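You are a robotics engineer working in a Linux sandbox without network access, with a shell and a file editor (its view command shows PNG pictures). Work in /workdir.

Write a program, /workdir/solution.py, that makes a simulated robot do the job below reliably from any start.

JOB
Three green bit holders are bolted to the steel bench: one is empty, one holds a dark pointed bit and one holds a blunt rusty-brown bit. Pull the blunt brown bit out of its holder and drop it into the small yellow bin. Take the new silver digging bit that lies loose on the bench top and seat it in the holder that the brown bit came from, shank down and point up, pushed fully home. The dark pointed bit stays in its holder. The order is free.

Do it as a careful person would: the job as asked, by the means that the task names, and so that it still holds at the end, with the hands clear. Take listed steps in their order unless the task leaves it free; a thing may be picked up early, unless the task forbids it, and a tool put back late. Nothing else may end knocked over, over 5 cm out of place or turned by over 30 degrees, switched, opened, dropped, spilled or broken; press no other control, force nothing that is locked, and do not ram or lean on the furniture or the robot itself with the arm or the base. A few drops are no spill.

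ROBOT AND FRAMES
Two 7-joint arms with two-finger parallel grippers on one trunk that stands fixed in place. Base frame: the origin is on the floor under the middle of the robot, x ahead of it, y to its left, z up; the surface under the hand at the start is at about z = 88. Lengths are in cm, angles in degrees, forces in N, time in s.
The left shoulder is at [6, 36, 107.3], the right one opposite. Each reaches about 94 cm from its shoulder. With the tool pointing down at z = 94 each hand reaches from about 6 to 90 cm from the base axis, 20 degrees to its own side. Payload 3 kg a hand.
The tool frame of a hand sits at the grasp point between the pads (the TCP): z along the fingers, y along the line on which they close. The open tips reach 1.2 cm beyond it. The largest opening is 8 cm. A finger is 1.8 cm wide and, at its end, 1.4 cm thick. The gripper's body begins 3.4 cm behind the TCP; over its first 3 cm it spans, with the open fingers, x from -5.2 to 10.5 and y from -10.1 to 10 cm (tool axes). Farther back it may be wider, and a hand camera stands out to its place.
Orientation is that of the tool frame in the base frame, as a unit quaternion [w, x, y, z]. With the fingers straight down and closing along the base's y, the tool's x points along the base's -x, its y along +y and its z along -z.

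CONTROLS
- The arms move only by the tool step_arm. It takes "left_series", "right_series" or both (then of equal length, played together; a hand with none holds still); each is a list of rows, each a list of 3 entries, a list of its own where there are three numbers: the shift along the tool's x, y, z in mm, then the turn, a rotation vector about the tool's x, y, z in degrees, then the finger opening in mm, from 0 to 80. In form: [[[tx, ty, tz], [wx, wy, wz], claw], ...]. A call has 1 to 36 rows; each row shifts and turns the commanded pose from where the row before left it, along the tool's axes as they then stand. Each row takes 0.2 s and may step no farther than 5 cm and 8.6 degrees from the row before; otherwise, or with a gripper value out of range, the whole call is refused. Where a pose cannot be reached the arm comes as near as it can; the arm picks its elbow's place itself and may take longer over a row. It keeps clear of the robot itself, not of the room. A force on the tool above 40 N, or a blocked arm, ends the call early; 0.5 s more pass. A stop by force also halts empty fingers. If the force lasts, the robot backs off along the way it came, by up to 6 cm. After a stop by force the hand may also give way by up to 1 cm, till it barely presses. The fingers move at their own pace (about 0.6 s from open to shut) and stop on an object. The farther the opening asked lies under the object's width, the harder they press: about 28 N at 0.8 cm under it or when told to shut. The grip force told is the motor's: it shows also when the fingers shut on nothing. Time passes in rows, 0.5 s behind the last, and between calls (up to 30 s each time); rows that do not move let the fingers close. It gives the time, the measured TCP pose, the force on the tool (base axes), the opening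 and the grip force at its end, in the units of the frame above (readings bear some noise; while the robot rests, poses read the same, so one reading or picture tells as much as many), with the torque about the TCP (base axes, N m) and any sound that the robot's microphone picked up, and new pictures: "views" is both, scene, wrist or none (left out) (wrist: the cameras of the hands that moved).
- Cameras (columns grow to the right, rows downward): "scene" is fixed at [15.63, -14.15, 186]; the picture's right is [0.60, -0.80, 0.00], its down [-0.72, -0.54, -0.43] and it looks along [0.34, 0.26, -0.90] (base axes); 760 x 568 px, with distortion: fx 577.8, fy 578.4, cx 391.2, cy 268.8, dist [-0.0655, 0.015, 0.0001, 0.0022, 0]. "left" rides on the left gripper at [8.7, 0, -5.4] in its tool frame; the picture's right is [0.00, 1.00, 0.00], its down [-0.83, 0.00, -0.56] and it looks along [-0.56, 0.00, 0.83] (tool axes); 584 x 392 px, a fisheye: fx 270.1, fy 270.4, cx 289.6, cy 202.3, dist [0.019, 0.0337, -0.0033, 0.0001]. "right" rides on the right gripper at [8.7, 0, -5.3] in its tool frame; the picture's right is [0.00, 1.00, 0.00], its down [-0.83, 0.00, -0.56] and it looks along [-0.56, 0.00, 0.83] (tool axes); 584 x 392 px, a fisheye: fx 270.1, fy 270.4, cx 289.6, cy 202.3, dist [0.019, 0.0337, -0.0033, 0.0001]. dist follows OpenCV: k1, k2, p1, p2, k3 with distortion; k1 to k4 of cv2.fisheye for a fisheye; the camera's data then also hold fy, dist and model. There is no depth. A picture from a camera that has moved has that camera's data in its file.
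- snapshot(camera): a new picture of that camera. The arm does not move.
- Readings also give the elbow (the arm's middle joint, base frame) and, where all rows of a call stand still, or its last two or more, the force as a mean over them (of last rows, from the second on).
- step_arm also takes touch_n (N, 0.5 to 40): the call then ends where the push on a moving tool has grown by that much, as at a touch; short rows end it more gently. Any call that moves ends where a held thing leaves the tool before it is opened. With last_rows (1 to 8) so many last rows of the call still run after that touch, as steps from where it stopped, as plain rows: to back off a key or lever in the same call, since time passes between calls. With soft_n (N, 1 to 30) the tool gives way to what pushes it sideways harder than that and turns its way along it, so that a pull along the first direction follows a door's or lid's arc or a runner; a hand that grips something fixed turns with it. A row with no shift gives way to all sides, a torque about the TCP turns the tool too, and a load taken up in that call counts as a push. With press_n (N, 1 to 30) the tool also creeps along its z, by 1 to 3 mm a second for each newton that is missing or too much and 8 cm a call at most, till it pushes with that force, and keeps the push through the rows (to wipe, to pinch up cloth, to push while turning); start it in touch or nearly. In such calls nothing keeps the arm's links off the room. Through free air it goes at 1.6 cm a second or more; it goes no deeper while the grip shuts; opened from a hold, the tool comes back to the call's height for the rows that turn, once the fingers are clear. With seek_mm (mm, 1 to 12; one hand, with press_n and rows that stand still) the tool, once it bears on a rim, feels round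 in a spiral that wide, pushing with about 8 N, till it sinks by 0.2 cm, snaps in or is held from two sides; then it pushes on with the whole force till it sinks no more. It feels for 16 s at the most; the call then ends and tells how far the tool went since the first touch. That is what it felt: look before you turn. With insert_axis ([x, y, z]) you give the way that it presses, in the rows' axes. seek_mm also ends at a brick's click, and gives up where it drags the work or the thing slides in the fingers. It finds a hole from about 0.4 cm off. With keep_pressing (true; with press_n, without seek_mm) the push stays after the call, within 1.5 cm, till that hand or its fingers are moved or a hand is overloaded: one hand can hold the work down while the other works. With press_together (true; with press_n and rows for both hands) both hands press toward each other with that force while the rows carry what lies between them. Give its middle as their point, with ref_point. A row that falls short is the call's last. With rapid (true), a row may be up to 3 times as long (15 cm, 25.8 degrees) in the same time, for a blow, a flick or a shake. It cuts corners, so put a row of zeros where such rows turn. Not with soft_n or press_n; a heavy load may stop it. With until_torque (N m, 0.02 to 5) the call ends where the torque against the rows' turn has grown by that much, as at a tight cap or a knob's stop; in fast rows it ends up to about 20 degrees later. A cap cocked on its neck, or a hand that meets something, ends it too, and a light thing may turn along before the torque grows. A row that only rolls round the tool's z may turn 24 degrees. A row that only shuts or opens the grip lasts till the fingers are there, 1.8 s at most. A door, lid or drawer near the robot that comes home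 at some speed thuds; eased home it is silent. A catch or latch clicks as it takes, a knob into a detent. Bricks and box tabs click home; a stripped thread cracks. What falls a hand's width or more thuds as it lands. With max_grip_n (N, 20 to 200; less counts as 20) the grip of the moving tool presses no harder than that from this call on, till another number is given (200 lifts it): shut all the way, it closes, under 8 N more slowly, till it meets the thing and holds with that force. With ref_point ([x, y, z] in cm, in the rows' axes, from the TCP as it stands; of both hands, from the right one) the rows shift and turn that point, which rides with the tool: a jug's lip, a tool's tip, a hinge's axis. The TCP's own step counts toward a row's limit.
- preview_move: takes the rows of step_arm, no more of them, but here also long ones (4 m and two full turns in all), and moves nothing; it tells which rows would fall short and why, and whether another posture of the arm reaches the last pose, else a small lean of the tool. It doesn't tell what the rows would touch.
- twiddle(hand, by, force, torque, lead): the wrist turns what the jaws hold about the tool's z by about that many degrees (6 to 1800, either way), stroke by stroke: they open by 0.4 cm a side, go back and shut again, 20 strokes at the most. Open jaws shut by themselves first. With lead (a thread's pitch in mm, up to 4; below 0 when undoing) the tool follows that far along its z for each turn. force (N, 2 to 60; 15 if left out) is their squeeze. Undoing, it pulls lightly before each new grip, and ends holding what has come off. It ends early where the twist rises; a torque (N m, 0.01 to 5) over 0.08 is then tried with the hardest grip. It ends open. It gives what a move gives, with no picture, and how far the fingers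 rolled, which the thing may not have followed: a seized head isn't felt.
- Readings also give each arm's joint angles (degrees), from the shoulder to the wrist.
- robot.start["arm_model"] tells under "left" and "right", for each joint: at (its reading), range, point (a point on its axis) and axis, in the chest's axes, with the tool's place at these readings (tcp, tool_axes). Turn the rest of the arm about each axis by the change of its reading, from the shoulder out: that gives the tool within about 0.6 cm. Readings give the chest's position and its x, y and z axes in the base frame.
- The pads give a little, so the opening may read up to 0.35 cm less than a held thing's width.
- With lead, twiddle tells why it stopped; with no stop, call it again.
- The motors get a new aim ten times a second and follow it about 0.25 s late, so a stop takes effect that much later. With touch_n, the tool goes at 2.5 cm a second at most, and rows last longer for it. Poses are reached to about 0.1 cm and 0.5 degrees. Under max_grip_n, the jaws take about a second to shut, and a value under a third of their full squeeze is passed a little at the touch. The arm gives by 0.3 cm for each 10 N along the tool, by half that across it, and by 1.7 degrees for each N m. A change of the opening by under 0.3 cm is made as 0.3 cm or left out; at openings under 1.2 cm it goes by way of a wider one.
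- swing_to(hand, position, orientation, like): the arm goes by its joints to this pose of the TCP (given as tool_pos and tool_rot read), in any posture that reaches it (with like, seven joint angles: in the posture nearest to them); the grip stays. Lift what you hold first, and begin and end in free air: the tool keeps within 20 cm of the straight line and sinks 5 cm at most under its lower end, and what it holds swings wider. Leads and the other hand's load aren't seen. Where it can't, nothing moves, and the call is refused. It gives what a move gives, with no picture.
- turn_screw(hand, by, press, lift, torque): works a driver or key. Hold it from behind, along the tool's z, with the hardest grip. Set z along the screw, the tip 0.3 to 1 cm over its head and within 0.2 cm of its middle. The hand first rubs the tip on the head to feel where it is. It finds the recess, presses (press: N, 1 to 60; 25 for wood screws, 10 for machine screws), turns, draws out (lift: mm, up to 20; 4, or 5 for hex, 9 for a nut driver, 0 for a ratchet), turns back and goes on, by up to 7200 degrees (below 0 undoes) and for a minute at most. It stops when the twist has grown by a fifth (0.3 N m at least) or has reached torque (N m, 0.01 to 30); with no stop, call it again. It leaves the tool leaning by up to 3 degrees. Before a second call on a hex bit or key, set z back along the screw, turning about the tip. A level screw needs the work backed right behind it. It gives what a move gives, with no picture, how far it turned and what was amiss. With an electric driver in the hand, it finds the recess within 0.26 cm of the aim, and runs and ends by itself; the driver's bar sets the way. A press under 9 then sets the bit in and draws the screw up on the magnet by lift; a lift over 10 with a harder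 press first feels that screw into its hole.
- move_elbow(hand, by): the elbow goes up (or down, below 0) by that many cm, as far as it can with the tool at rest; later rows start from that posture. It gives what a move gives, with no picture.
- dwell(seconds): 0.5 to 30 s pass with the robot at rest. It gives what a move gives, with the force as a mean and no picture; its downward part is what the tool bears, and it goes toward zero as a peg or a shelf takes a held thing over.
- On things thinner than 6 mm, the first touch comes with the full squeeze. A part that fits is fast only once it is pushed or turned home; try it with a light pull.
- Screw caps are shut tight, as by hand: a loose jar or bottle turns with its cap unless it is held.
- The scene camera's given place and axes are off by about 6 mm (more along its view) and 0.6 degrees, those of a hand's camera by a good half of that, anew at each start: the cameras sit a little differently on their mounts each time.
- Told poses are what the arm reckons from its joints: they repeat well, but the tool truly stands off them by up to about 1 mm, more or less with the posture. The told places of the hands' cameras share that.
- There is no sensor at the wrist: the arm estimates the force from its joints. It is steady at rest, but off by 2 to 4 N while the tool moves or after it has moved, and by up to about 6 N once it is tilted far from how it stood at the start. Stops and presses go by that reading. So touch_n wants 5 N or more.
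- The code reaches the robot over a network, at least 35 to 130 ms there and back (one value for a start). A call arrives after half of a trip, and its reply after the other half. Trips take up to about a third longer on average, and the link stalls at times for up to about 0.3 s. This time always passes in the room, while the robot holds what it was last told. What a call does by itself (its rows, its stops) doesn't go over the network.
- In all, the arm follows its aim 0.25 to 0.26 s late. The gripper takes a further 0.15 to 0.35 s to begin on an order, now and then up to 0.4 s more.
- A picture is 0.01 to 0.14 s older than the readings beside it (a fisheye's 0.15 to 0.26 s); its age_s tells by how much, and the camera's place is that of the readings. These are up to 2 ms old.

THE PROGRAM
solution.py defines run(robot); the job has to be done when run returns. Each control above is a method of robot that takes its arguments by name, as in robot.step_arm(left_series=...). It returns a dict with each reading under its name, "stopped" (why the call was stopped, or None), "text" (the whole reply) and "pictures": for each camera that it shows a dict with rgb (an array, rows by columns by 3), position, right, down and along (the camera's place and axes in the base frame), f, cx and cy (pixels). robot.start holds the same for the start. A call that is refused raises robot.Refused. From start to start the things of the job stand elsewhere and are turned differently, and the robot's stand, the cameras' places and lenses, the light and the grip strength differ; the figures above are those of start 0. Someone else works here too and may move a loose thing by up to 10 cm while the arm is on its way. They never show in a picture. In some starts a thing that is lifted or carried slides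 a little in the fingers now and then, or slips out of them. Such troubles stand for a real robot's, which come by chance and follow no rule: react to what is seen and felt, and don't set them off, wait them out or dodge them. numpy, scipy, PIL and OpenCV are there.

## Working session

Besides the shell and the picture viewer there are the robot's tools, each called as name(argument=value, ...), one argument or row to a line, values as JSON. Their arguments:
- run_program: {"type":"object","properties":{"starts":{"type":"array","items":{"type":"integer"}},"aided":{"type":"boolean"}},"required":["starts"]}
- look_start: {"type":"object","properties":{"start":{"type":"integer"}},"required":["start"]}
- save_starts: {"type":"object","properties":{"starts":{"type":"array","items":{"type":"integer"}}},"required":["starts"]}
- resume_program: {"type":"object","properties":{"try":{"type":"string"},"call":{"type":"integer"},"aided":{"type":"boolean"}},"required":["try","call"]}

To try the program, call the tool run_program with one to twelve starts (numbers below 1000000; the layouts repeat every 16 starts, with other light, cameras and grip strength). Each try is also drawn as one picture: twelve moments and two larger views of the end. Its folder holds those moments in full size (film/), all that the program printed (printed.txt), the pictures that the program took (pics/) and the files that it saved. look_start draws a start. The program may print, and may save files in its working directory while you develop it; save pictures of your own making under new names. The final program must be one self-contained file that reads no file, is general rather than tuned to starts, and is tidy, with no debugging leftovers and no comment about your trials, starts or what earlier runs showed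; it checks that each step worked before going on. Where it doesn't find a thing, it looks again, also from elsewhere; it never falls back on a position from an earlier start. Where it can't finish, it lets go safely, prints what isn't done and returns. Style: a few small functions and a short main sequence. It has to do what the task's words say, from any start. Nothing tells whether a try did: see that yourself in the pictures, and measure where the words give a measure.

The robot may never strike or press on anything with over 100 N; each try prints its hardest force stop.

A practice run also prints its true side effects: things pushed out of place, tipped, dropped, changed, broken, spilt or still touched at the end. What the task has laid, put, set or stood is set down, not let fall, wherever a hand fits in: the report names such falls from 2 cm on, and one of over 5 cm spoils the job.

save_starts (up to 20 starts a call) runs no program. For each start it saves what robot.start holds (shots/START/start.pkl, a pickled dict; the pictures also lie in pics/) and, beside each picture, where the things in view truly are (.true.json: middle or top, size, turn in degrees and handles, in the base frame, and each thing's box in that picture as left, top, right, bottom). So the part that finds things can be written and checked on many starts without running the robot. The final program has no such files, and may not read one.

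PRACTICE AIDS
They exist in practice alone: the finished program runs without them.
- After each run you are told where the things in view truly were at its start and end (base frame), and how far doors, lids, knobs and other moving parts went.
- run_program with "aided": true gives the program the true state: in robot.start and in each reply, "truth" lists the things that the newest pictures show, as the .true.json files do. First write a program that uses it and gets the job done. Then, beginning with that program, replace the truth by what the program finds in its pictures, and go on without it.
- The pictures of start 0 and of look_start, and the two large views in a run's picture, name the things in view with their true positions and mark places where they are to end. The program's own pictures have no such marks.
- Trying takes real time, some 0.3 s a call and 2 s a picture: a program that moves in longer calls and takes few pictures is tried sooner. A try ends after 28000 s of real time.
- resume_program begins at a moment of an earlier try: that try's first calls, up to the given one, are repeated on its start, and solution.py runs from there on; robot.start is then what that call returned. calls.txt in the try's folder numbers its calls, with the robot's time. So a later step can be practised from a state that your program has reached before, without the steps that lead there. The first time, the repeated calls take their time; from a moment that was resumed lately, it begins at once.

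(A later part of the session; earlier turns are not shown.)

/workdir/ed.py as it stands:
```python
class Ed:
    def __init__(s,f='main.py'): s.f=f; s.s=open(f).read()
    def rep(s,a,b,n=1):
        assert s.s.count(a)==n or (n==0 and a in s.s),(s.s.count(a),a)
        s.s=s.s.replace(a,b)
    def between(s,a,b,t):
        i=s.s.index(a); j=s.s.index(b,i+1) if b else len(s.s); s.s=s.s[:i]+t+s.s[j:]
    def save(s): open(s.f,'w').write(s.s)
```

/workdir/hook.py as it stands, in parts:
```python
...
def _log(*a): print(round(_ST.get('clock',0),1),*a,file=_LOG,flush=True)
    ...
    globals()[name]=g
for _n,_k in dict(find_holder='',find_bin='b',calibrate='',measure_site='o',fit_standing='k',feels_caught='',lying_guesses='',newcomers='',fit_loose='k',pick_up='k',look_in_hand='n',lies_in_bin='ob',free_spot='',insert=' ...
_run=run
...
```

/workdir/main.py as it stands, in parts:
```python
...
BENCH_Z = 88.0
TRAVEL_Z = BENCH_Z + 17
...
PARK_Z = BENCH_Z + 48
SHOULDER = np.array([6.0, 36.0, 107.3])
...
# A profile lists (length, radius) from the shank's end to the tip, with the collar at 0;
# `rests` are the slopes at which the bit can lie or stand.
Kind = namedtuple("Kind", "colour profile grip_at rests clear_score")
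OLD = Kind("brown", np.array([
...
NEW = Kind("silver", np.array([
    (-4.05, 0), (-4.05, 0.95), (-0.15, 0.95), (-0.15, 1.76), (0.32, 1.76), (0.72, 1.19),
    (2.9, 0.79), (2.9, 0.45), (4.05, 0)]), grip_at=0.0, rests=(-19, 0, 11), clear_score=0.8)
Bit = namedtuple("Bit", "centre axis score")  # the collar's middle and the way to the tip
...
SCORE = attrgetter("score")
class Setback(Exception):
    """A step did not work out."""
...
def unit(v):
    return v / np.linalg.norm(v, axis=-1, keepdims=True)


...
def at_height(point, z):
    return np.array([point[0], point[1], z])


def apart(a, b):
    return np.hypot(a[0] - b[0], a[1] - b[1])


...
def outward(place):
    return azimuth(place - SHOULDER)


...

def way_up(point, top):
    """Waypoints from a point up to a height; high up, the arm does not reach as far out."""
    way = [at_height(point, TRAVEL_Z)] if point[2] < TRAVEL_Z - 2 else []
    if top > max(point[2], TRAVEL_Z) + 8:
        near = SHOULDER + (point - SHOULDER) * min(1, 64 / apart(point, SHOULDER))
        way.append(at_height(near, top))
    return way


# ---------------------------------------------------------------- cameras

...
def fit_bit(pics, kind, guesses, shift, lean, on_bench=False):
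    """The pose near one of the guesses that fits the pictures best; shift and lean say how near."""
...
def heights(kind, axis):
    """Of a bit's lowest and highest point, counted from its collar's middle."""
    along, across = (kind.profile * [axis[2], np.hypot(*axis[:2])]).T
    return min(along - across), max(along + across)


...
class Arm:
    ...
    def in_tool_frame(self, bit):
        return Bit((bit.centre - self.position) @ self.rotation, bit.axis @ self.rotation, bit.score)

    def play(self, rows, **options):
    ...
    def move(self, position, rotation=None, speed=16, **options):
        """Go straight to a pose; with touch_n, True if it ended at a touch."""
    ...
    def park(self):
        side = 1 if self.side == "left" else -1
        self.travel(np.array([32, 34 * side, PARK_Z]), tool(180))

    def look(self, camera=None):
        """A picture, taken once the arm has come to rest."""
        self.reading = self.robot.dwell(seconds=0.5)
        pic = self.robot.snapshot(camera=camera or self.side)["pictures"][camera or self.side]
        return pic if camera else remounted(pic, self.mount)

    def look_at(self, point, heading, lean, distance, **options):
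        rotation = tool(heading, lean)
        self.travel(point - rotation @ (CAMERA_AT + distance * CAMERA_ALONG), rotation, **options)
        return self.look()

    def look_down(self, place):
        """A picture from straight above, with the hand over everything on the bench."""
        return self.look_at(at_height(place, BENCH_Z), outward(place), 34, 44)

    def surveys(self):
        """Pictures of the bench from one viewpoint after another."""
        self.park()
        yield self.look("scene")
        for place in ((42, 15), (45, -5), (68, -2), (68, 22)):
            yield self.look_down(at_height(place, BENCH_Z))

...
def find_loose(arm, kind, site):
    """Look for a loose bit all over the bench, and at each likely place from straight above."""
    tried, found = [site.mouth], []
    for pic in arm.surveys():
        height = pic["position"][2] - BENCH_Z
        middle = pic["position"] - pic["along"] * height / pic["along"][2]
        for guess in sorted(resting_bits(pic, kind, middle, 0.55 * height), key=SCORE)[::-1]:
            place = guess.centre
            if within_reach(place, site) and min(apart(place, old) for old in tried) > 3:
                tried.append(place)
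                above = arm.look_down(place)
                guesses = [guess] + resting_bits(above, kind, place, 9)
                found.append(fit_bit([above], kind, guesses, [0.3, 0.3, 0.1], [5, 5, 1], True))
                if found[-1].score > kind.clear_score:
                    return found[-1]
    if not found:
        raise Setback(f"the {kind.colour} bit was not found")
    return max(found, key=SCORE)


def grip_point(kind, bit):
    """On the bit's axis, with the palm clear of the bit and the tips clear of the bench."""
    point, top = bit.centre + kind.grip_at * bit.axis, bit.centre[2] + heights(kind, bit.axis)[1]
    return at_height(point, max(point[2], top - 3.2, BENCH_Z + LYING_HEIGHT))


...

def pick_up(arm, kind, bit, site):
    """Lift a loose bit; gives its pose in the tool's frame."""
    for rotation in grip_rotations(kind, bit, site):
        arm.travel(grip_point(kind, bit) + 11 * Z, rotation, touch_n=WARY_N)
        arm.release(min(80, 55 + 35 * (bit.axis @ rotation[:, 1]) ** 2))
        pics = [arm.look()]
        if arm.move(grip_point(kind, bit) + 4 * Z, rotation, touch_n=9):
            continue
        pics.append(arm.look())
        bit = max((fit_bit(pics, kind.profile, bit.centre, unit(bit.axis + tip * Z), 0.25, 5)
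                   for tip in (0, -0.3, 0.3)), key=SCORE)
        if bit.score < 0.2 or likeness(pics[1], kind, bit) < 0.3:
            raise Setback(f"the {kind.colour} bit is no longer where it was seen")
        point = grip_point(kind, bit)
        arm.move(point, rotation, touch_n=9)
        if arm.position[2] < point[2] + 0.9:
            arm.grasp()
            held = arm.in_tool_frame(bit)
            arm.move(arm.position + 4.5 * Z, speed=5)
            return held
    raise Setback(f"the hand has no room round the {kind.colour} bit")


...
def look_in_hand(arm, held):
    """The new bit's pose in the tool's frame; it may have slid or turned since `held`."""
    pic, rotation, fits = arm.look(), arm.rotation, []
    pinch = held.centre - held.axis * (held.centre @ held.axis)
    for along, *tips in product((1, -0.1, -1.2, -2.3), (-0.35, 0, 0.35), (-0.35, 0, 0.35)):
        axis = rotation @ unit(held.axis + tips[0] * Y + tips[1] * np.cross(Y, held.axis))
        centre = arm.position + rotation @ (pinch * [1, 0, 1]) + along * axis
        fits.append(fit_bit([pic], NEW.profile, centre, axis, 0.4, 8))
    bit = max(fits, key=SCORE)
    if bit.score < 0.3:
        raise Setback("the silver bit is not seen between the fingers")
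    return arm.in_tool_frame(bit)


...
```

```bash
cd /workdir && python3 - <<'EOF'
from ed import Ed
e=Ed()
e.rep('''# `rests` are the slopes at which the bit can lie or stand.
''','''# `rests` are the slopes at which the bit can lie or stand; a match from above that is better
# than `clear_score` leaves no doubt.
''')
e.between('def way_up(','# ---------------------------------------------------------------- cameras','''def drawn_in(point, reach):
    """The point, moved toward the shoulder till it is within that reach."""
    return SHOULDER + (point - SHOULDER) * min(1, reach / apart(point, SHOULDER))


def way_up(point, top):
    """Waypoints from a point up to a height; high up, the arm does not reach as far out."""
    way = [at_height(point, TRAVEL_Z)] if point[2] < TRAVEL_Z - 2 else []
    if top > max(point[2], TRAVEL_Z) + 8:
        way.append(at_height(drawn_in(point, 64), top))
    return way


''')
e.rep('''        return self.look_at(at_height(place, BENCH_Z), outward(place), 34, 44)
''','''        heading = outward(place) + np.interp(apart(place, SHOULDER), (55, 76), (90, 10))
        return self.look_at(at_height(drawn_in(place, 76), BENCH_Z), heading, 34, 44)
''')
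e.rep('''        return Bit((bit.centre - self.position) @ self.rotation, bit.axis @ self.rotation, bit.score)
''','''        return Bit(*np.array([bit.centre - self.position, bit.axis]) @ self.rotation, bit.score)
''')
e.rep('''    if not found:
        raise Setback(f"the {kind.colour} bit was not found")
''','''    if not any(bit.score > 0.85 * kind.clear_score for bit in found):
        raise Setback(f"the {kind.colour} bit was not found")
''')
e.rep('''def pick_up(arm''','''def confirm(pics, kind, bit):
    """A loose bit's pose from close by, whichever way round it lies."""
    axes = [unit(way * bit.axis + tip * Z) for way in (1, -1) for tip in (0, -0.3, 0.3)]
    guesses = [(at_height(bit.centre, BENCH_Z - heights(kind, axis)[0]), axis) for axis in axes]
    bit = fit_bit(pics, kind, [bit] + guesses, 0.3, 5, on_bench=True)
    if bit.score < 0.95 * kind.clear_score:
        raise Setback(f"the {kind.colour} bit is no longer where it was seen")
    return bit


def pick_up(arm''')
e.between('''        bit = max((fit_bit(pics, kind.profile''','''        point = grip_point(kind, bit)
        arm.move(point''','''        if apart(bit.centre, site.mouth) > 2:
            bit = confirm(pics, kind, bit)
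''')
e.rep('''    pic, rotation, fits = arm.look(), arm.rotation, []''','''    pic, rotation, guesses = arm.look(), arm.rotation, []''')
e.rep('''        centre = arm.position + rotation @ (pinch * [1, 0, 1]) + along * axis
        fits.append(fit_bit([pic], NEW.profile, centre, axis, 0.4, 8))
    bit = max(fits, key=SCORE)
''','''        guesses.append((arm.position + rotation @ (pinch * [1, 0, 1]) + along * axis, axis))
    bit = fit_bit([pic], NEW, guesses, 0.4, 8)
''')
e.save()
e=Ed('hook.py')
e.rep("lying_guesses='',newcomers='',fit_loose='k'","find_loose='k',confirm='k'")
e.save()
EOF
awk 'length>100' main.py
cat > drift.py <<'EOF'

def _run(robot):
    arm, other = Arm(robot, "left"), Arm(robot, "right")
    other.move(at_height(other.position, PARK_Z - 6)); other.park()
    arm.look=lambda camera=None: _log('elbow',arm.reading['left_elbow'])
    for i in range(3):
        for p in arm.surveys(): pass
        for pl in ((54,-19),(64,-14),(80,5),(30,25),(30,-10)):
            try: arm.look_down(at_height(pl,88))
            except Setback as e: _log('SETBACK',pl,e)
        arm.look_at(np.array([33,12,94.7]),0,0,17)
EOF
cat main.py hook.py drift.py > solution.py
```

```text
(no output)
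```

run_program(
  starts=[2],
  aided=true,
)

```text
start 2: the program ran to its end; ended at 107 s after 42 calls; force stops 0; side effects: none; picture: runs/016_start2/film.png
truly, at the start (base frame, cm): first bit holder middle [33.0, 12.0, 90.4], turned 90.0 degrees; blunt digging bit middle [33.0, 12.0, 92.4], turned 90.0 degrees; swarf bin middle [73.1, 26.0, 91.7], turned -142.0 degrees; new digging bit middle [54.0, -8.9, 89.6], turned -180.0 degrees; rivet press crank middle [45.0, -21.9, 110.3], turned to 0.0 degrees (shut 0.0, open 1130.0); third tooth nut middle [52.0, 27.0, 94.0], turned to 45.0 degrees (shut -1080.0, open 60.0); rivet press ram middle [45.0, -27.0, 98.0], slid to 0.0 (shut 0.0, open 2.6); first tooth nut middle [52.0, 3.0, 94.0], turned to 45.0 degrees (shut -1080.0, open 60.0); second tooth nut middle [52.0, 15.0, 94.0], turned to 45.0 degrees (shut -1080.0, open 60.0); headed boom pin middle [34.0, -5.0, 95.7], slid to 0.0 (shut 0.0, open 1.2); joining pin middle [71.0, -15.0, 90.9], slid to 0.0 (shut 0.0, open 1.0); new spark plug middle [58.0, 45.0, 90.8], turned 90.0 degrees; joining link middle [71.0, -15.0, 89.8], turned 90.0 degrees; part-worn digging bit middle [33.0, 20.5, 93.0], turned 90.0 degrees; hub bearing middle [69.0, -33.0, 93.3], slid to 0.0 (shut 0.0, open 1.5); idler hub middle [69.0, -33.0, 90.2], turned 90.0 degrees
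truly, at the end (base frame, cm): first bit holder middle [33.0, 12.0, 90.4], turned 90.0 degrees; blunt digging bit middle [33.0, 12.0, 92.4], turned 90.0 degrees; swarf bin middle [73.1, 26.0, 91.7], turned -142.0 degrees; new digging bit middle [54.0, -8.9, 89.6], turned -180.0 degrees; part-worn digging bit middle [33.0, 20.5, 93.0], turned 90.0 degrees; headed boom pin middle [34.0, -5.0, 95.7], slid to 0.0 (shut 0.0, open 1.2); second tooth nut middle [52.0, 15.0, 94.0], turned to 45.0 degrees (shut -1080.0, open 60.0); first tooth nut middle [52.0, 3.0, 94.0], turned to 45.0 degrees (shut -1080.0, open 60.0); arbor press lever middle [44.4, -53.2, 134.4], turned to -0.0 degrees (shut 0.0, open 110.0); third tooth nut middle [52.0, 27.0, 94.0], turned to 45.0 degrees (shut -1080.0, open 60.0); rivet press crank middle [45.0, -21.9, 110.3], turned to 0.0 degrees (shut 0.0, open 1130.0); arbor press ram middle [52.0, -59.0, 114.2], slid to -0.0 (shut 0.0, open 7.0); rivet press ram middle [45.0, -27.0, 98.0], slid to 0.0 (shut 0.0, open 2.6); new spark plug middle [58.0, 45.0, 90.8], turned 90.0 degrees
truly, parts that move: rivet press crank turns from 0 (shut) to 1130 (open) degrees: 0 at the start, 0 to 0 on the way, 0 at the end; third tooth nut turns from -1080 (shut) to 60 (open) degrees: 45 at the start, 45 to 45 on the way, 45 at the end; rivet press ram slides from 0 (shut) to 26 (open) mm: 0 at the start, 0 to 0 on the way, 0 at the end; first tooth nut turns from -1080 (shut) to 60 (open) degrees: 45 at the start, 45 to 45 on the way, 45 at the end; second tooth nut turns from -1080 (shut) to 60 (open) degrees: 45 at the start, 45 to 45 on the way, 45 at the end; headed boom pin slides from 0 (shut) to 12 (open) mm: 0 at the start, 0 to 0 on the way, 0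 at the end; joining pin slides from 0 (shut) to 10 (open) mm: 0 at the start, 0 to 0 on the way, 0 at the end; hub bearing slides from 0 (shut) to 15 (open) mm: 0 at the start, 0 to 0 on the way, 0 at the end
```

```bash
cd /workdir && sed 's/F \[[^]]*\]//' runs/016_start2/log.txt | cut -c1-140; cat runs/016_start2/printed.txt
```

```text
1.0   step r 2 {} [54.8, -11.57, 129.98]  w 6.0 q [21, 0, 5, 85, 0, 95, 26] 
3.7   step r 11 {} [32.01, -34.01, 136.07]  w 6.0 q [16, -44, -5, 114, -4, 110, 10] 
5.9   step l 8 {} [32.07, 33.97, 135.92]  w 6.0 q [0, -44, 2, 114, 2, 110, 2] 
5.9 elbow [-10.09, 35.69, 135.69]
9.7   step l 16 {} [39.82, 11.43, 122.73]  w 6.0 q [31, -22, 17, 120, -27, 91, -72] 
9.7 elbow [1.11, 36.19, 139.6]
11.6   step l 6 {} [41.65, -7.63, 122.7]  w 6.0 q [37, 2, 26, 97, -34, 88, -76] 
11.6 elbow [10.6, 28.0, 138.6]
13.8   step l 8 {} [63.92, -1.34, 122.85]  w 6.0 q [22, 7, 14, 98, -22, 47, -142] 
13.8 elbow [16.0, 29.81, 137.81]
15.7   step l 7 {} [64.96, 19.05, 122.67]  w 6.0 q [17, 1, 8, 101, -34, 68, -100] 
15.7 elbow [13.92, 32.49, 138.79]
19.0   step l 13 {} [50.24, -16.99, 122.59]  w 6.0 q [31, 7, 23, 98, -23, 46, -143] 
19.0 elbow [14.1, 27.41, 137.71]
20.4   step l 4 {} [60.02, -11.49, 122.74]  w 6.0 q [24, 12, 21, 93, -15, 43, -160] 
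20.4 elbow [17.61, 27.79, 136.71]
22.6   step l 8 {} [71.92, 7.7, 122.66]  w 6.0 q [12, 11, 13, 94, -13, 42, -161] 
22.6 elbow [18.99, 31.2, 136.91]
26.1   step l 15 {} [28.25, 20.94, 122.64]  w 6.0 q [17, -52, 26, 139, -14, 95, -82] 
26.1 elbow [-14.51, 38.6, 132.6]
29.0   step l 11 {} [26.32, -11.97, 122.76]  w 6.0 q [14, -8, 62, 103, -26, 89, -75] 
29.0 elbow [3.9, 29.01, 139.11]
31.2   step l 8 {} [33.7, 12.01, 122.78]  w 6.0 q [28, -35, 9, 129, 6, 86, -145] 
33.2   step l 7 {} [33.77, 12.15, 103.38]  w 6.0 q [29, -30, 12, 154, 7, 57, -145] 
33.2 elbow [-2.68, 38.81, 138.69]
35.1   step l 7 {} [33.79, 12.25, 122.96]  w 6.0 q [27, -35, 10, 128, 6, 87, -145] 
37.5   step l 9 {} [32.9, 22.99, 129.49]  w 6.0 q [6, -44, 11, 124, 8, 100, -92] 
40.9   step l 14 {} [32.05, 33.99, 135.93]  w 6.0 q [-32, -47, 16, 113, 13, 113, -16] 
40.9 elbow [-8.02, 24.6, 134.5]
44.6   step l 16 {} [39.79, 11.39, 122.73]  w 6.0 q [0, -30, 41, 122, -15, 86, -83] 
44.6 elbow [-4.2, 30.63, 137.91]
46.4   step l 6 {} [41.73, -7.57, 122.71]  w 6.0 q [3, 4, 62, 96, -37, 90, -75] 
46.4 elbow [11.78, 28.5, 138.5]
49.3   step l 8 {} [63.92, -1.51, 122.73]  w 6.0 q [-14, 10, 54, 98, -32, 49, -136] 
49.3 elbow [17.9, 32.1, 137.5]
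51.4   step l 7 {} [64.99, 19.12, 122.6]  w 6.0 q [-19, 1, 44, 101, -35, 69, -100] 
51.4 elbow [14.21, 32.82, 138.69]
54.7   step l 13 {} [50.17, -17.13, 122.81]  w 6.0 q [-2, 12, 59, 97, -34, 50, -137] 
54.7 elbow [16.91, 29.2, 137.31]
56.2   step l 4 {} [60.07, -11.38, 122.76]  w 6.0 q [-7, 18, 57, 93, -32, 47, -151] 
56.2 elbow [20.79, 30.9, 135.99]
58.4   step l 7 {} [71.96, 7.49, 122.72]  w 6.0 q [-20, 16, 50, 93, -27, 45, -154] 
58.4 elbow [20.99, 34.68, 136.3]
62.7   step l 15 {} [28.34, 21.16, 122.69]  w 6.0 q [-12, -69, 40, 140, 4, 93, -106] 
62.7 elbow [-19.41, 25.1, 124.59]
65.5   step l 11 {} [26.4, -12.0, 122.85]  w 6.0 q [-22, -50, 72, 103, 14, 85, -107] 
65.5 elbow [-11.8, 20.2, 129.59]
68.0   step l 8 {} [33.79, 12.07, 122.72]  w 6.0 q [2, -40, 27, 128, 17, 89, -157] 
69.9   step l 7 {} [33.9, 12.07, 103.36]  w 6.0 q [2, -36, 37, 153, 24, 60, -159] 
69.9 elbow [-7.7, 31.59, 136.61]
71.9   step l 7 {} [33.94, 12.05, 123.11]  w 6.0 q [0, -40, 28, 127, 17, 90, -158] 
74.3   step l 9 {} [32.95, 23.0, 129.55]  w 6.0 q [-21, -51, 24, 123, 19, 104, -108] 
77.6   step l 14 {} [32.06, 33.98, 135.98]  w 6.0 q [-60, -56, 25, 112, 23, 120, -34] 
77.6 elbow [-1.69, 15.3, 131.3]
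81.4   step l 16 {} [39.95, 11.4, 122.66]  w 6.0 q [-27, -48, 55, 122, 4, 84, -101] 
81.4 elbow [-9.09, 20.79, 131.89]
83.2   step l 6 {} [41.61, -7.6, 122.75]  w 6.0 q [-41, -38, 80, 99, 4, 80, -103] 
83.2 elbow [-2.41, 17.78, 133.09]
86.1   step l 8 {} [63.8, -1.44, 122.75]  w 6.0 q [-80, -16, 108, 99, 3, 44, -157] 
86.1 elbow [11.8, 23.6, 136.99]
88.0   step l 7 {} [65.06, 19.03, 122.76]  w 6.0 q [-74, -27, 84, 103, -2, 61, -121] 
88.0 elbow [10.18, 20.7, 135.79]
92.0   step l 13 {} [50.45, -17.0, 122.67]  w 6.0 q [-64, -17, 110, 99, 4, 44, -159] 
92.0 elbow [7.87, 22.0, 136.82]
93.3   step l 4 {} [60.01, -11.5, 122.69]  w 6.0 q [-84, -20, 118, 94, 17, 43, -180] 
93.3 elbow [11.8, 20.99, 135.7]
95.6   step l 8 {} [71.88, 7.56, 122.72]  w 6.0 q [-98, -22, 113, 94, 22, 44, -181] 
95.6 elbow [15.7, 22.4, 135.4]
99.3   step l 15 {} [28.32, 21.32, 122.88]  w 6.0 q [-25, -80, 42, 139, 13, 95, -119] 
99.3 elbow [-18.8, 18.29, 119.09]
102.1   step l 11 {} [26.34, -11.99, 122.64]  w 6.0 q [-26, -58, 69, 103, 22, 87, -112] 
102.1 elbow [-13.32, 18.0, 126.51]
105.0   step l 8 {} [33.96, 11.93, 122.54]  w 6.0 q [-6, -43, 32, 128, 21, 90, -162] 
106.9   step l 6 {} [33.86, 12.01, 103.4]  w 6.0 q [-5, -40, 44, 152, 30, 63, -163] 
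106.9 elbow [-9.3, 29.03, 135.29]
```

```bash
cd /workdir && cat main.py hook.py > solution.py && cp main.py main_v5.py
```

```text
(no output)
```

run_program(
  starts=[291010,108,3,14],
  aided=true,
)

```text
start 291010: the program ran to its end; ended at 195 s after 103 calls; force stops 0; side effects: none; picture: runs/017_start291010/film.png
truly, at the start (base frame, cm): first bit holder middle [33.0, 12.0, 90.4], turned 90.0 degrees; blunt digging bit middle [33.0, 12.0, 92.4], turned 90.0 degrees; swarf bin middle [73.1, 26.0, 91.7], turned -142.0 degrees; new digging bit middle [54.0, -8.9, 89.6], turned -180.0 degrees; rivet press crank middle [45.0, -21.9, 110.3], turned to 0.0 degrees (shut 0.0, open 1130.0); rivet press ram middle [45.0, -27.0, 98.0], slid to 0.0 (shut 0.0, open 2.6); third tooth nut middle [52.0, 27.0, 94.0], turned to 45.0 degrees (shut -1080.0, open 60.0); headed boom pin middle [34.0, -5.0, 95.7], slid to 0.0 (shut 0.0, open 1.2); part-worn digging bit middle [33.0, 20.5, 93.0], turned 90.0 degrees; first tooth nut middle [52.0, 3.0, 94.0], turned to 45.0 degrees (shut -1080.0, open 60.0); second tooth nut middle [52.0, 15.0, 94.0], turned to 45.0 degrees (shut -1080.0, open 60.0); arbor press lever middle [44.4, -53.2, 134.4], turned to -0.0 degrees (shut 0.0, open 110.0); new spark plug middle [58.0, 45.0, 90.8], turned 90.0 degrees; joining pin middle [71.0, -15.0, 90.9], slid to 0.0 (shut 0.0, open 1.0); joining link middle [71.0, -15.0, 89.8], turned 90.0 degrees
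truly, at the end (base frame, cm): first bit holder middle [33.0, 12.0, 90.4], turned 90.0 degrees; blunt digging bit middle [73.7, 25.0, 91.6], turned 82.0 degrees; swarf bin middle [73.1, 26.0, 91.7], turned -142.0 degrees; new digging bit middle [33.0, 12.0, 93.3], turned 91.0 degrees; arbor press lever middle [44.4, -53.2, 134.4], turned to -0.0 degrees (shut 0.0, open 110.0); rivet press crank middle [45.0, -21.9, 110.3], turned to 0.0 degrees (shut 0.0, open 1130.0); arbor press ram middle [52.0, -59.0, 114.2], slid to -0.0 (shut 0.0, open 7.0)
truly, parts that move: rivet press crank turns from 0 (shut) to 1130 (open) degrees: 0 at the start, 0 to 0 on the way, 0 at the end; rivet press ram slides from 0 (shut) to 26 (open) mm: 0 at the start, 0 to 0 on the way, 0 at the end; third tooth nut turns from -1080 (shut) to 60 (open) degrees: 45 at the start, 45 to 45 on the way, 45 at the end; headed boom pin slides from 0 (shut) to 12 (open) mm: 0 at the start, 0 to 0 on the way, 0 at the end; first tooth nut turns from -1080 (shut) to 60 (open) degrees: 45 at the start, 45 to 45 on the way, 45 at the end; second tooth nut turns from -1080 (shut) to 60 (open) degrees: 45 at the start, 45 to 45 on the way, 45 at the end; arbor press lever turns from 0 (shut) to 110 (open) degrees: -0 at the start, -0 to -0 on the way, -0 at the end; joining pin slides from 0 (shut) to 10 (open) mm: 0 at the start, 0 to 0 on the way, 0 at the end
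Done.

start 108: the program ran to its end; ended at 190 s after 103 calls; force stops 0; side effects: none; picture: runs/017_start108/film.png
truly, at the start (base frame, cm): first bit holder middle [38.0, 7.0, 90.4], turned 90.0 degrees; blunt digging bit middle [38.0, 7.0, 92.4], turned 90.0 degrees; swarf bin middle [80.2, 5.8, 91.7], turned -68.0 degrees; new digging bit middle [59.0, -13.9, 89.6], turned -180.0 degrees; rivet press crank middle [50.0, -26.9, 110.3], turned to 0.0 degrees (shut 0.0, open 1130.0); rivet press ram middle [50.0, -32.0, 98.0], slid to 0.0 (shut 0.0, open 2.6); third tooth nut middle [57.0, 22.0, 94.0], turned to 45.0 degrees (shut -1080.0, open 60.0); new spark plug middle [63.0, 40.0, 90.8], turned 90.0 degrees; first tooth nut middle [57.0, -2.0, 94.0], turned to 45.0 degrees (shut -1080.0, open 60.0); headed boom pin middle [39.0, -10.0, 95.7], slid to 0.0 (shut 0.0, open 1.2); used oil filter middle [60.0, 62.5, 98.9], turned 90.0 degrees; new oil filter middle [76.0, 47.0, 92.4], turned 90.0 degrees; joining pin middle [76.0, -20.0, 90.9], slid to 0.0 (shut 0.0, open 1.0); arbor press lever middle [49.4, -58.2, 134.4], turned to -0.0 degrees (shut 0.0, open 110.0); second tooth nut middle [57.0, 10.0, 94.0], turned to 45.0 degrees (shut -1080.0, open 60.0); joining link middle [76.0, -20.0, 89.8], turned 90.0 degrees
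truly, at the end (base frame, cm): first bit holder middle [38.0, 7.0, 90.4], turned 90.0 degrees; blunt digging bit middle [77.5, 5.5, 89.9], turned 40.0 degrees; swarf bin middle [80.1, 6.0, 91.7], turned -68.0 degrees; new digging bit middle [38.0, 7.0, 93.3], turned 90.0 degrees; arbor press lever middle [49.4, -58.2, 134.4], turned to -0.0 degrees (shut 0.0, open 110.0); rivet press crank middle [50.0, -26.9, 110.3], turned to 0.0 degrees (shut 0.0, open 1130.0); rivet press ram middle [50.0, -32.0, 98.0], slid to 0.0 (shut 0.0, open 2.6); arbor press ram middle [57.0, -64.0, 114.2], slid to -0.0 (shut 0.0, open 7.0)
truly, parts that move: rivet press crank turns from 0 (shut) to 1130 (open) degrees: 0 at the start, 0 to 0 on the way, 0 at the end; rivet press ram slides from 0 (shut) to 26 (open) mm: 0 at the start, 0 to 0 on the way, 0 at the end; third tooth nut turns from -1080 (shut) to 60 (open) degrees: 45 at the start, 45 to 45 on the way, 45 at the end; first tooth nut turns from -1080 (shut) to 60 (open) degrees: 45 at the start, 45 to 45 on the way, 45 at the end; headed boom pin slides from 0 (shut) to 12 (open) mm: 0 at the start, 0 to 0 on the way, 0 at the end; joining pin slides from 0 (shut) to 10 (open) mm: 0 at the start, 0 to 0 on the way, 0 at the end; arbor press lever turns from 0 (shut) to 110 (open) degrees: -0 at the start, -0 to -0 on the way, -0 at the end; second tooth nut turns from -1080 (shut) to 60 (open) degrees: 45 at the start, 45 to 45 on the way, 45 at the end
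Done.

start 3: the program ran to its end; ended at 192 s after 106 calls; force stops 0; side effects: none; picture: runs/017_start3/film.png
truly, at the start (base frame, cm): first bit holder middle [38.0, 7.0, 90.4], turned 90.0 degrees; blunt digging bit middle [38.0, 7.0, 92.4], turned 90.0 degrees; swarf bin middle [81.8, -4.4, 91.7], turned 162.0 degrees; new digging bit middle [59.0, -13.9, 89.6], turned -180.0 degrees; rivet press crank middle [50.0, -26.9, 110.3], turned to 0.0 degrees (shut 0.0, open 1130.0); third tooth nut middle [57.0, 22.0, 94.0], turned to 45.0 degrees (shut -1080.0, open 60.0); second tooth nut middle [57.0, 10.0, 94.0], turned to 45.0 degrees (shut -1080.0, open 60.0); new spark plug middle [63.0, 40.0, 90.8], turned 90.0 degrees; first tooth nut middle [57.0, -2.0, 94.0], turned to 45.0 degrees (shut -1080.0, open 60.0); joining pin middle [76.0, -20.0, 90.9], slid to 0.0 (shut 0.0, open 1.0); headed boom pin middle [39.0, -10.0, 95.7], slid to 0.0 (shut 0.0, open 1.2); joining link middle [76.0, -20.0, 89.8], turned 90.0 degrees; hub bearing middle [74.0, -38.0, 93.3], slid to 0.0 (shut 0.0, open 1.5); part-worn digging bit middle [38.0, 15.5, 93.0], turned 90.0 degrees; new oil filter middle [76.0, 47.0, 92.4], turned 90.0 degrees; arbor press lever middle [49.4, -58.2, 134.4], turned to -0.0 degrees (shut 0.0, open 110.0)
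truly, at the end (base frame, cm): first bit holder middle [38.0, 7.0, 90.4], turned 90.0 degrees; blunt digging bit middle [80.6, -1.7, 89.9], turned 103.0 degrees; swarf bin middle [81.2, -4.2, 91.7], turned 163.0 degrees; new digging bit middle [38.1, 7.0, 93.3], turned 90.0 degrees; arbor press lever middle [49.4, -58.2, 134.4], turned to -0.0 degrees (shut 0.0, open 110.0); rivet press crank middle [50.0, -26.9, 110.3], turned to 0.0 degrees (shut 0.0, open 1130.0); arbor press ram middle [57.0, -64.0, 114.2], slid to -0.0 (shut 0.0, open 7.0)
truly, parts that move: rivet press crank turns from 0 (shut) to 1130 (open) degrees: 0 at the start, 0 to 0 on the way, 0 at the end; third tooth nut turns from -1080 (shut) to 60 (open) degrees: 45 at the start, 45 to 45 on the way, 45 at the end; second tooth nut turns from -1080 (shut) to 60 (open) degrees: 45 at the start, 45 to 45 on the way, 45 at the end; first tooth nut turns from -1080 (shut) to 60 (open) degrees: 45 at the start, 45 to 45 on the way, 45 at the end; joining pin slides from 0 (shut) to 10 (open) mm: 0 at the start, 0 to 0 on the way, 0 at the end; headed boom pin slides from 0 (shut) to 12 (open) mm: 0 at the start, 0 to 0 on the way, 0 at the end; hub bearing slides from 0 (shut) to 15 (open) mm: 0 at the start, 0 to 0 on the way, 0 at the end; arbor press lever turns from 0 (shut) to 110 (open) degrees: -0 at the start, -0 to -0 on the way, -0 at the end
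Done.

start 14: the program ran to its end; ended at 196 s after 103 calls; force stops 0; side effects: none; picture: runs/017_start14/film.png
truly, at the start (base frame, cm): first bit holder middle [43.0, 7.0, 90.4], turned 90.0 degrees; blunt digging bit middle [43.0, 7.0, 92.4], turned 90.0 degrees; swarf bin middle [87.2, -5.8, 91.7], turned -71.0 degrees; new digging bit middle [64.0, -13.9, 89.6], turned -180.0 degrees; rivet press crank middle [55.0, -26.9, 110.3], turned to 0.0 degrees (shut 0.0, open 1130.0); rivet press ram middle [55.0, -32.0, 98.0], slid to 0.0 (shut 0.0, open 2.6); headed boom pin middle [44.0, -10.0, 95.7], slid to 0.0 (shut 0.0, open 1.2); part-worn digging bit middle [43.0, 15.5, 93.0], turned 90.0 degrees; third tooth nut middle [62.0, 22.0, 94.0], turned to 45.0 degrees (shut -1080.0, open 60.0); first tooth nut middle [62.0, -2.0, 94.0], turned to 45.0 degrees (shut -1080.0, open 60.0); second tooth nut middle [62.0, 10.0, 94.0], turned to 45.0 degrees (shut -1080.0, open 60.0); arbor press lever middle [54.4, -58.2, 134.4], turned to -0.0 degrees (shut 0.0, open 110.0); new spark plug middle [68.0, 40.0, 90.8], turned 90.0 degrees; joining pin middle [81.0, -20.0, 90.9], slid to 0.0 (shut 0.0, open 1.0); joining link middle [81.0, -20.0, 89.8], turned 90.0 degrees; hub bearing middle [79.0, -38.0, 93.3], slid to 0.0 (shut 0.0, open 1.5)
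truly, at the end (base frame, cm): first bit holder middle [43.0, 7.0, 90.4], turned 90.0 degrees; blunt digging bit middle [85.7, -7.1, 89.9], turned -7.0 degrees; swarf bin middle [87.2, -5.8, 91.7], turned -71.0 degrees; new digging bit middle [43.0, 7.0, 93.3], turned 90.0 degrees; arbor press lever middle [54.4, -58.2, 134.4], turned to -0.0 degrees (shut 0.0, open 110.0); rivet press crank middle [55.0, -26.9, 110.3], turned to 0.0 degrees (shut 0.0, open 1130.0)
truly, parts that move: rivet press crank turns from 0 (shut) to 1130 (open) degrees: 0 at the start, 0 to 0 on the way, 0 at the end; rivet press ram slides from 0 (shut) to 26 (open) mm: 0 at the start, 0 to 0 on the way, 0 at the end; headed boom pin slides from 0 (shut) to 12 (open) mm: 0 at the start, 0 to 0 on the way, 0 at the end; third tooth nut turns from -1080 (shut) to 60 (open) degrees: 45 at the start, 45 to 45 on the way, 45 at the end; first tooth nut turns from -1080 (shut) to 60 (open) degrees: 45 at the start, 45 to 45 on the way, 45 at the end; second tooth nut turns from -1080 (shut) to 60 (open) degrees: 45 at the start, 45 to 45 on the way, 45 at the end; arbor press lever turns from 0 (shut) to 110 (open) degrees: -0 at the start, -0 to -0 on the way, -0 at the end; joining pin slides from 0 (shut) to 10 (open) mm: 0 at the start, 0 to 0 on the way, 0 at the end
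Done.
```

```bash
cd /workdir && for d in runs/017_*; do echo == $d; grep -v "^[0-9.]*   \(pic\|step\)" $d/log.txt | grep -v "find_bin\|find_holder\|pull_out\|calibrate" | cut -c1-175; done; grep "touch_n': 3[16]" runs/017_*/log.txt | cut -c1-150
```

```text
== runs/017_start108
30.4 fit_standing Bit([37.99  6.99 93.15] [0.01 0.   1.  ] 0.71) ([38.0, 7.0, 92.4], 90.0, 0)
30.4 measure_site Site([37.99  6.99 92.7 ] -0.2) ([38.0, 7.0, 92.4], 90.0, 0)
57.3 lies_in_bin True ([77.5, 5.5, 89.9], 40.0, 81) ([80.1, 6.0, 91.7], -68.0, 0)
78.2 find_loose Bit([ 59.   -14.1   89.78] [ 0.01  1.   -0.02] 0.99) ([59.0, -13.9, 89.6], -180.0, 89)
101.1 confirm Bit([ 58.99 -13.87  89.58] [ 0.01  1.   -0.  ] 1.16) ([59.0, -13.9, 89.6], -180.0, 89)
112.9 pick_up Bit([ 0.05 -0.02 -0.04] [ 1.   -0.    0.01] 1.16) ([59.0, -13.8, 94.1], -180.0, 89)
120.1 look_in_hand Bit([0.13 0.03 0.01] [ 1.   -0.01 -0.  ] 0.49) true in tool [-0.03  0.04 -0.01] (90.0, 1)
125.9 look_in_hand Bit([ 0.09 -0.02  0.04] [ 1.   -0.01  0.01] 0.48) true in tool [-0.   -0.07 -0.01] (90.0, 0)
133.7 look_in_hand Bit([ 0.07 -0.03 -0.  ] [ 1.   -0.01  0.01] 0.43) true in tool [ 0.02 -0.02 -0.  ] (90.0, 1)
139.4 feels_caught True
140.6 insert None ([38.0, 7.0, 94.8], 90.0, 1)
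150.4 fit_standing Bit([37.96  6.97 94.66] [-0.   -0.01  1.  ] 0.51) ([38.0, 7.0, 94.8], 90.0, 1)
184.2 fit_standing Bit([37.98  6.96 93.09] [ 0.   -0.01  1.  ] 0.50) ([38.0, 7.0, 93.3], 90.0, 0)
184.2 press_home None ([38.0, 7.0, 93.3], 90.0, 0)
== runs/017_start14
29.6 fit_standing Bit([43.03  7.01 93.18] [-0.  0.  1.] 0.70) ([43.0, 7.0, 92.4], 90.0, 0)
29.6 measure_site Site([43.03  7.01 92.7 ] -0.1) ([43.0, 7.0, 92.4], 90.0, 0)
55.8 lies_in_bin True ([85.7, -7.1, 89.9], -7.0, 81) ([87.2, -5.8, 91.7], -71.0, 0)
77.8 find_loose Bit([ 64.03 -13.86  89.78] [0.   0.98 0.18] 0.94) ([64.0, -13.9, 89.6], -180.0, 89)
102.6 confirm Bit([ 64.   -13.83  89.57] [ 0.01  1.   -0.  ] 1.11) ([64.0, -13.9, 89.6], -180.0, 89)
114.7 pick_up Bit([ 0.08  0.06 -0.  ] [1. 0. 0.] 1.11) ([63.9, -13.9, 94.0], 180.0, 89)
122.2 look_in_hand Bit([ 0.12 -0.03 -0.01] [ 1.   -0.01 -0.01] 0.49) true in tool [-0.03  0.01 -0.03] (90.0, 1)
128.1 look_in_hand Bit([0.09 0.01 0.02] [ 1.   -0.   -0.01] 0.48) true in tool [ 0.02  0.02 -0.06] (90.0, 1)
136.6 look_in_hand Bit([ 0.07 -0.04  0.05] [ 1.   -0.01  0.01] 0.46) true in tool [ 0.03 -0.   -0.  ] (90.0, 0)
142.3 feels_caught True
143.8 insert None ([43.0, 7.0, 94.8], 90.0, 0)
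154.1 fit_standing Bit([43.    7.06 94.66] [-0.01 -0.    1.  ] 0.47) ([43.0, 7.0, 94.8], 90.0, 0)
189.6 fit_standing Bit([43.03  7.04 93.16] [ 0.01 -0.    1.  ] 0.50) ([43.0, 7.0, 93.3], 90.0, 0)
189.6 press_home None ([43.0, 7.0, 93.3], 90.0, 0)
== runs/017_start291010
29.7 fit_standing Bit([32.95 11.99 93.21] [-0.    0.01  1.  ] 0.68) ([33.0, 12.0, 92.4], 90.0, 0)
29.7 measure_site Site([32.95 11.99 92.7 ] 0.1) ([33.0, 12.0, 92.4], 90.0, 0)
60.4 lies_in_bin True ([73.7, 25.0, 91.6], 82.0, 0) ([73.1, 26.0, 91.7], -142.0, 0)
80.3 find_loose Bit([53.93 -8.87 89.78] [0.   0.98 0.18] 0.93) ([54.0, -8.9, 89.6], -180.0, 89)
102.5 confirm Bit([53.94 -8.81 89.64] [ 0.01  1.   -0.  ] 1.06) ([54.0, -8.9, 89.6], -180.0, 89)
113.8 pick_up Bit([ 0.04  0.07 -0.06] [1.   0.   0.01] 1.06) ([54.0, -8.8, 94.1], -180.0, 89)
121.2 look_in_hand Bit([0.09 0.05 0.18] [ 1.   -0.01  0.  ] 0.46) true in tool [-0.03 -0.03  0.37] (91.0, 1)
127.2 look_in_hand Bit([0.1  0.06 0.18] [ 1.   -0.01  0.  ] 0.47) true in tool [-0.08 -0.05  0.35] (91.0, 1)
135.3 look_in_hand Bit([0.08 0.02 0.17] [ 1.   -0.01  0.  ] 0.46) true in tool [-0.1  -0.01  0.4 ] (91.0, 1)
142.0 feels_caught True
143.5 insert None ([33.2, 12.2, 93.6], 92.0, 5)
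153.4 fit_standing Bit([33.13 12.18 93.44] [0.05 0.05 1.  ] 0.51) ([33.2, 12.2, 93.6], 92.0, 5)
188.6 fit_standing Bit([32.99 11.98 93.12] [ 0.01 -0.01  1.  ] 0.52) ([33.0, 12.0, 93.3], 91.0, 0)
188.6 press_home None ([33.0, 12.0, 93.3], 91.0, 0)
== runs/017_start3
30.2 fit_standing Bit([38.01  7.03 93.17] [-0.   -0.01  1.  ] 0.66) ([38.0, 7.0, 92.4], 90.0, 0)
30.2 measure_site Site([38.01  7.03 92.7 ] -0.2) ([38.0, 7.0, 92.4], 90.0, 0)
58.7 lies_in_bin True ([80.6, -1.7, 89.9], 103.0, 81) ([81.2, -4.2, 91.7], 163.0, 0)
80.0 find_loose Bit([ 59.07 -13.81  89.77] [0.01 0.98 0.18] 0.93) ([59.0, -13.9, 89.6], -180.0, 89)
103.0 confirm Bit([ 59.02 -13.8   89.6 ] [ 0.01  1.   -0.01] 1.11) ([59.0, -13.9, 89.6], -180.0, 89)
114.3 pick_up Bit([-0.08 -0.01  0.02] [1.   0.   0.01] 1.11) ([59.0, -13.9, 94.1], -180.0, 89)
121.5 look_in_hand Bit([0.01 0.02 0.02] [ 1.   -0.01 -0.  ] 0.46) true in tool [-0.19  0.05 -0.02] (90.0, 1)
127.5 look_in_hand Bit([-0.03  0.03  0.04] [ 1.   -0.01  0.01] 0.47) true in tool [-0.18  0.02  0.01] (90.0, 1)
135.3 look_in_hand Bit([-0.1   0.05  0.03] [ 1.   -0.01  0.02] 0.41) true in tool [-0.23  0.06 -0.  ] (90.0, 1)
141.3 feels_caught True
142.5 insert None ([38.0, 7.0, 94.8], 90.0, 1)
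152.0 fit_standing Bit([38.05  7.05 94.61] [0.01 0.01 1.  ] 0.50) ([38.0, 7.0, 94.8], 90.0, 1)
186.0 fit_standing Bit([38.07  7.02 93.11] [ 0.02 -0.    1.  ] 0.50) ([38.1, 7.0, 93.3], 90.0, 1)
186.0 press_home None ([38.1, 7.0, 93.3], 90.0, 1)
runs/017_start108/log.txt:161.1   step l 34 {'touch_n': 31} [38.03, 6.9, 95.43] F [-0.2, -1.0, 3.6] w 2.8 q [52, -9, -10, 148, -2, 40, -46] stopped in
runs/017_start108/log.txt:175.7   step l 34 {'touch_n': 31} [38.07, 7.0, 96.15] F [-0.7, -0.3, 4.5] w 2.63 q [64, -11, -23, 148, -6, 42, -133] stopped
runs/017_start14/log.txt:165.3   step l 34 {'touch_n': 31} [43.02, 6.9, 95.68] F [-2.3, 2.1, 6.2] w 2.59 q [37, -3, 1, 141, 0, 42, -52] stopped in row
runs/017_start14/log.txt:180.8   step l 35 {'touch_n': 31} [43.14, 7.02, 96.18] F [-2.9, 0.0, 6.4] w 2.62 q [43, -4, -5, 141, 0, 43, -141] stopped in 
runs/017_start291010/log.txt:164.2   step l 34 {'touch_n': 31} [32.99, 11.78, 95.67] F [-1.0, 1.3, 6.2] w 2.56 q [60, -23, -19, 160, -11, 42, -40] sto
runs/017_start291010/log.txt:179.4   step l 34 {'touch_n': 31} [33.09, 11.99, 96.33] F [-2.5, 0.6, 7.1] w 2.44 q [77, -28, -38, 159, -24, 46, -120] st
runs/017_start3/log.txt:162.7   step l 34 {'touch_n': 31} [38.11, 6.86, 95.55] F [-1.2, -0.7, 5.3] w 2.74 q [51, -9, -9, 148, -2, 41, -46] stopped in 
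runs/017_start3/log.txt:177.4   step l 34 {'touch_n': 31} [38.11, 6.99, 96.41] F [-1.8, 1.8, 10.7] w 2.44 q [63, -11, -21, 148, -6, 43, -133] stopped 
```

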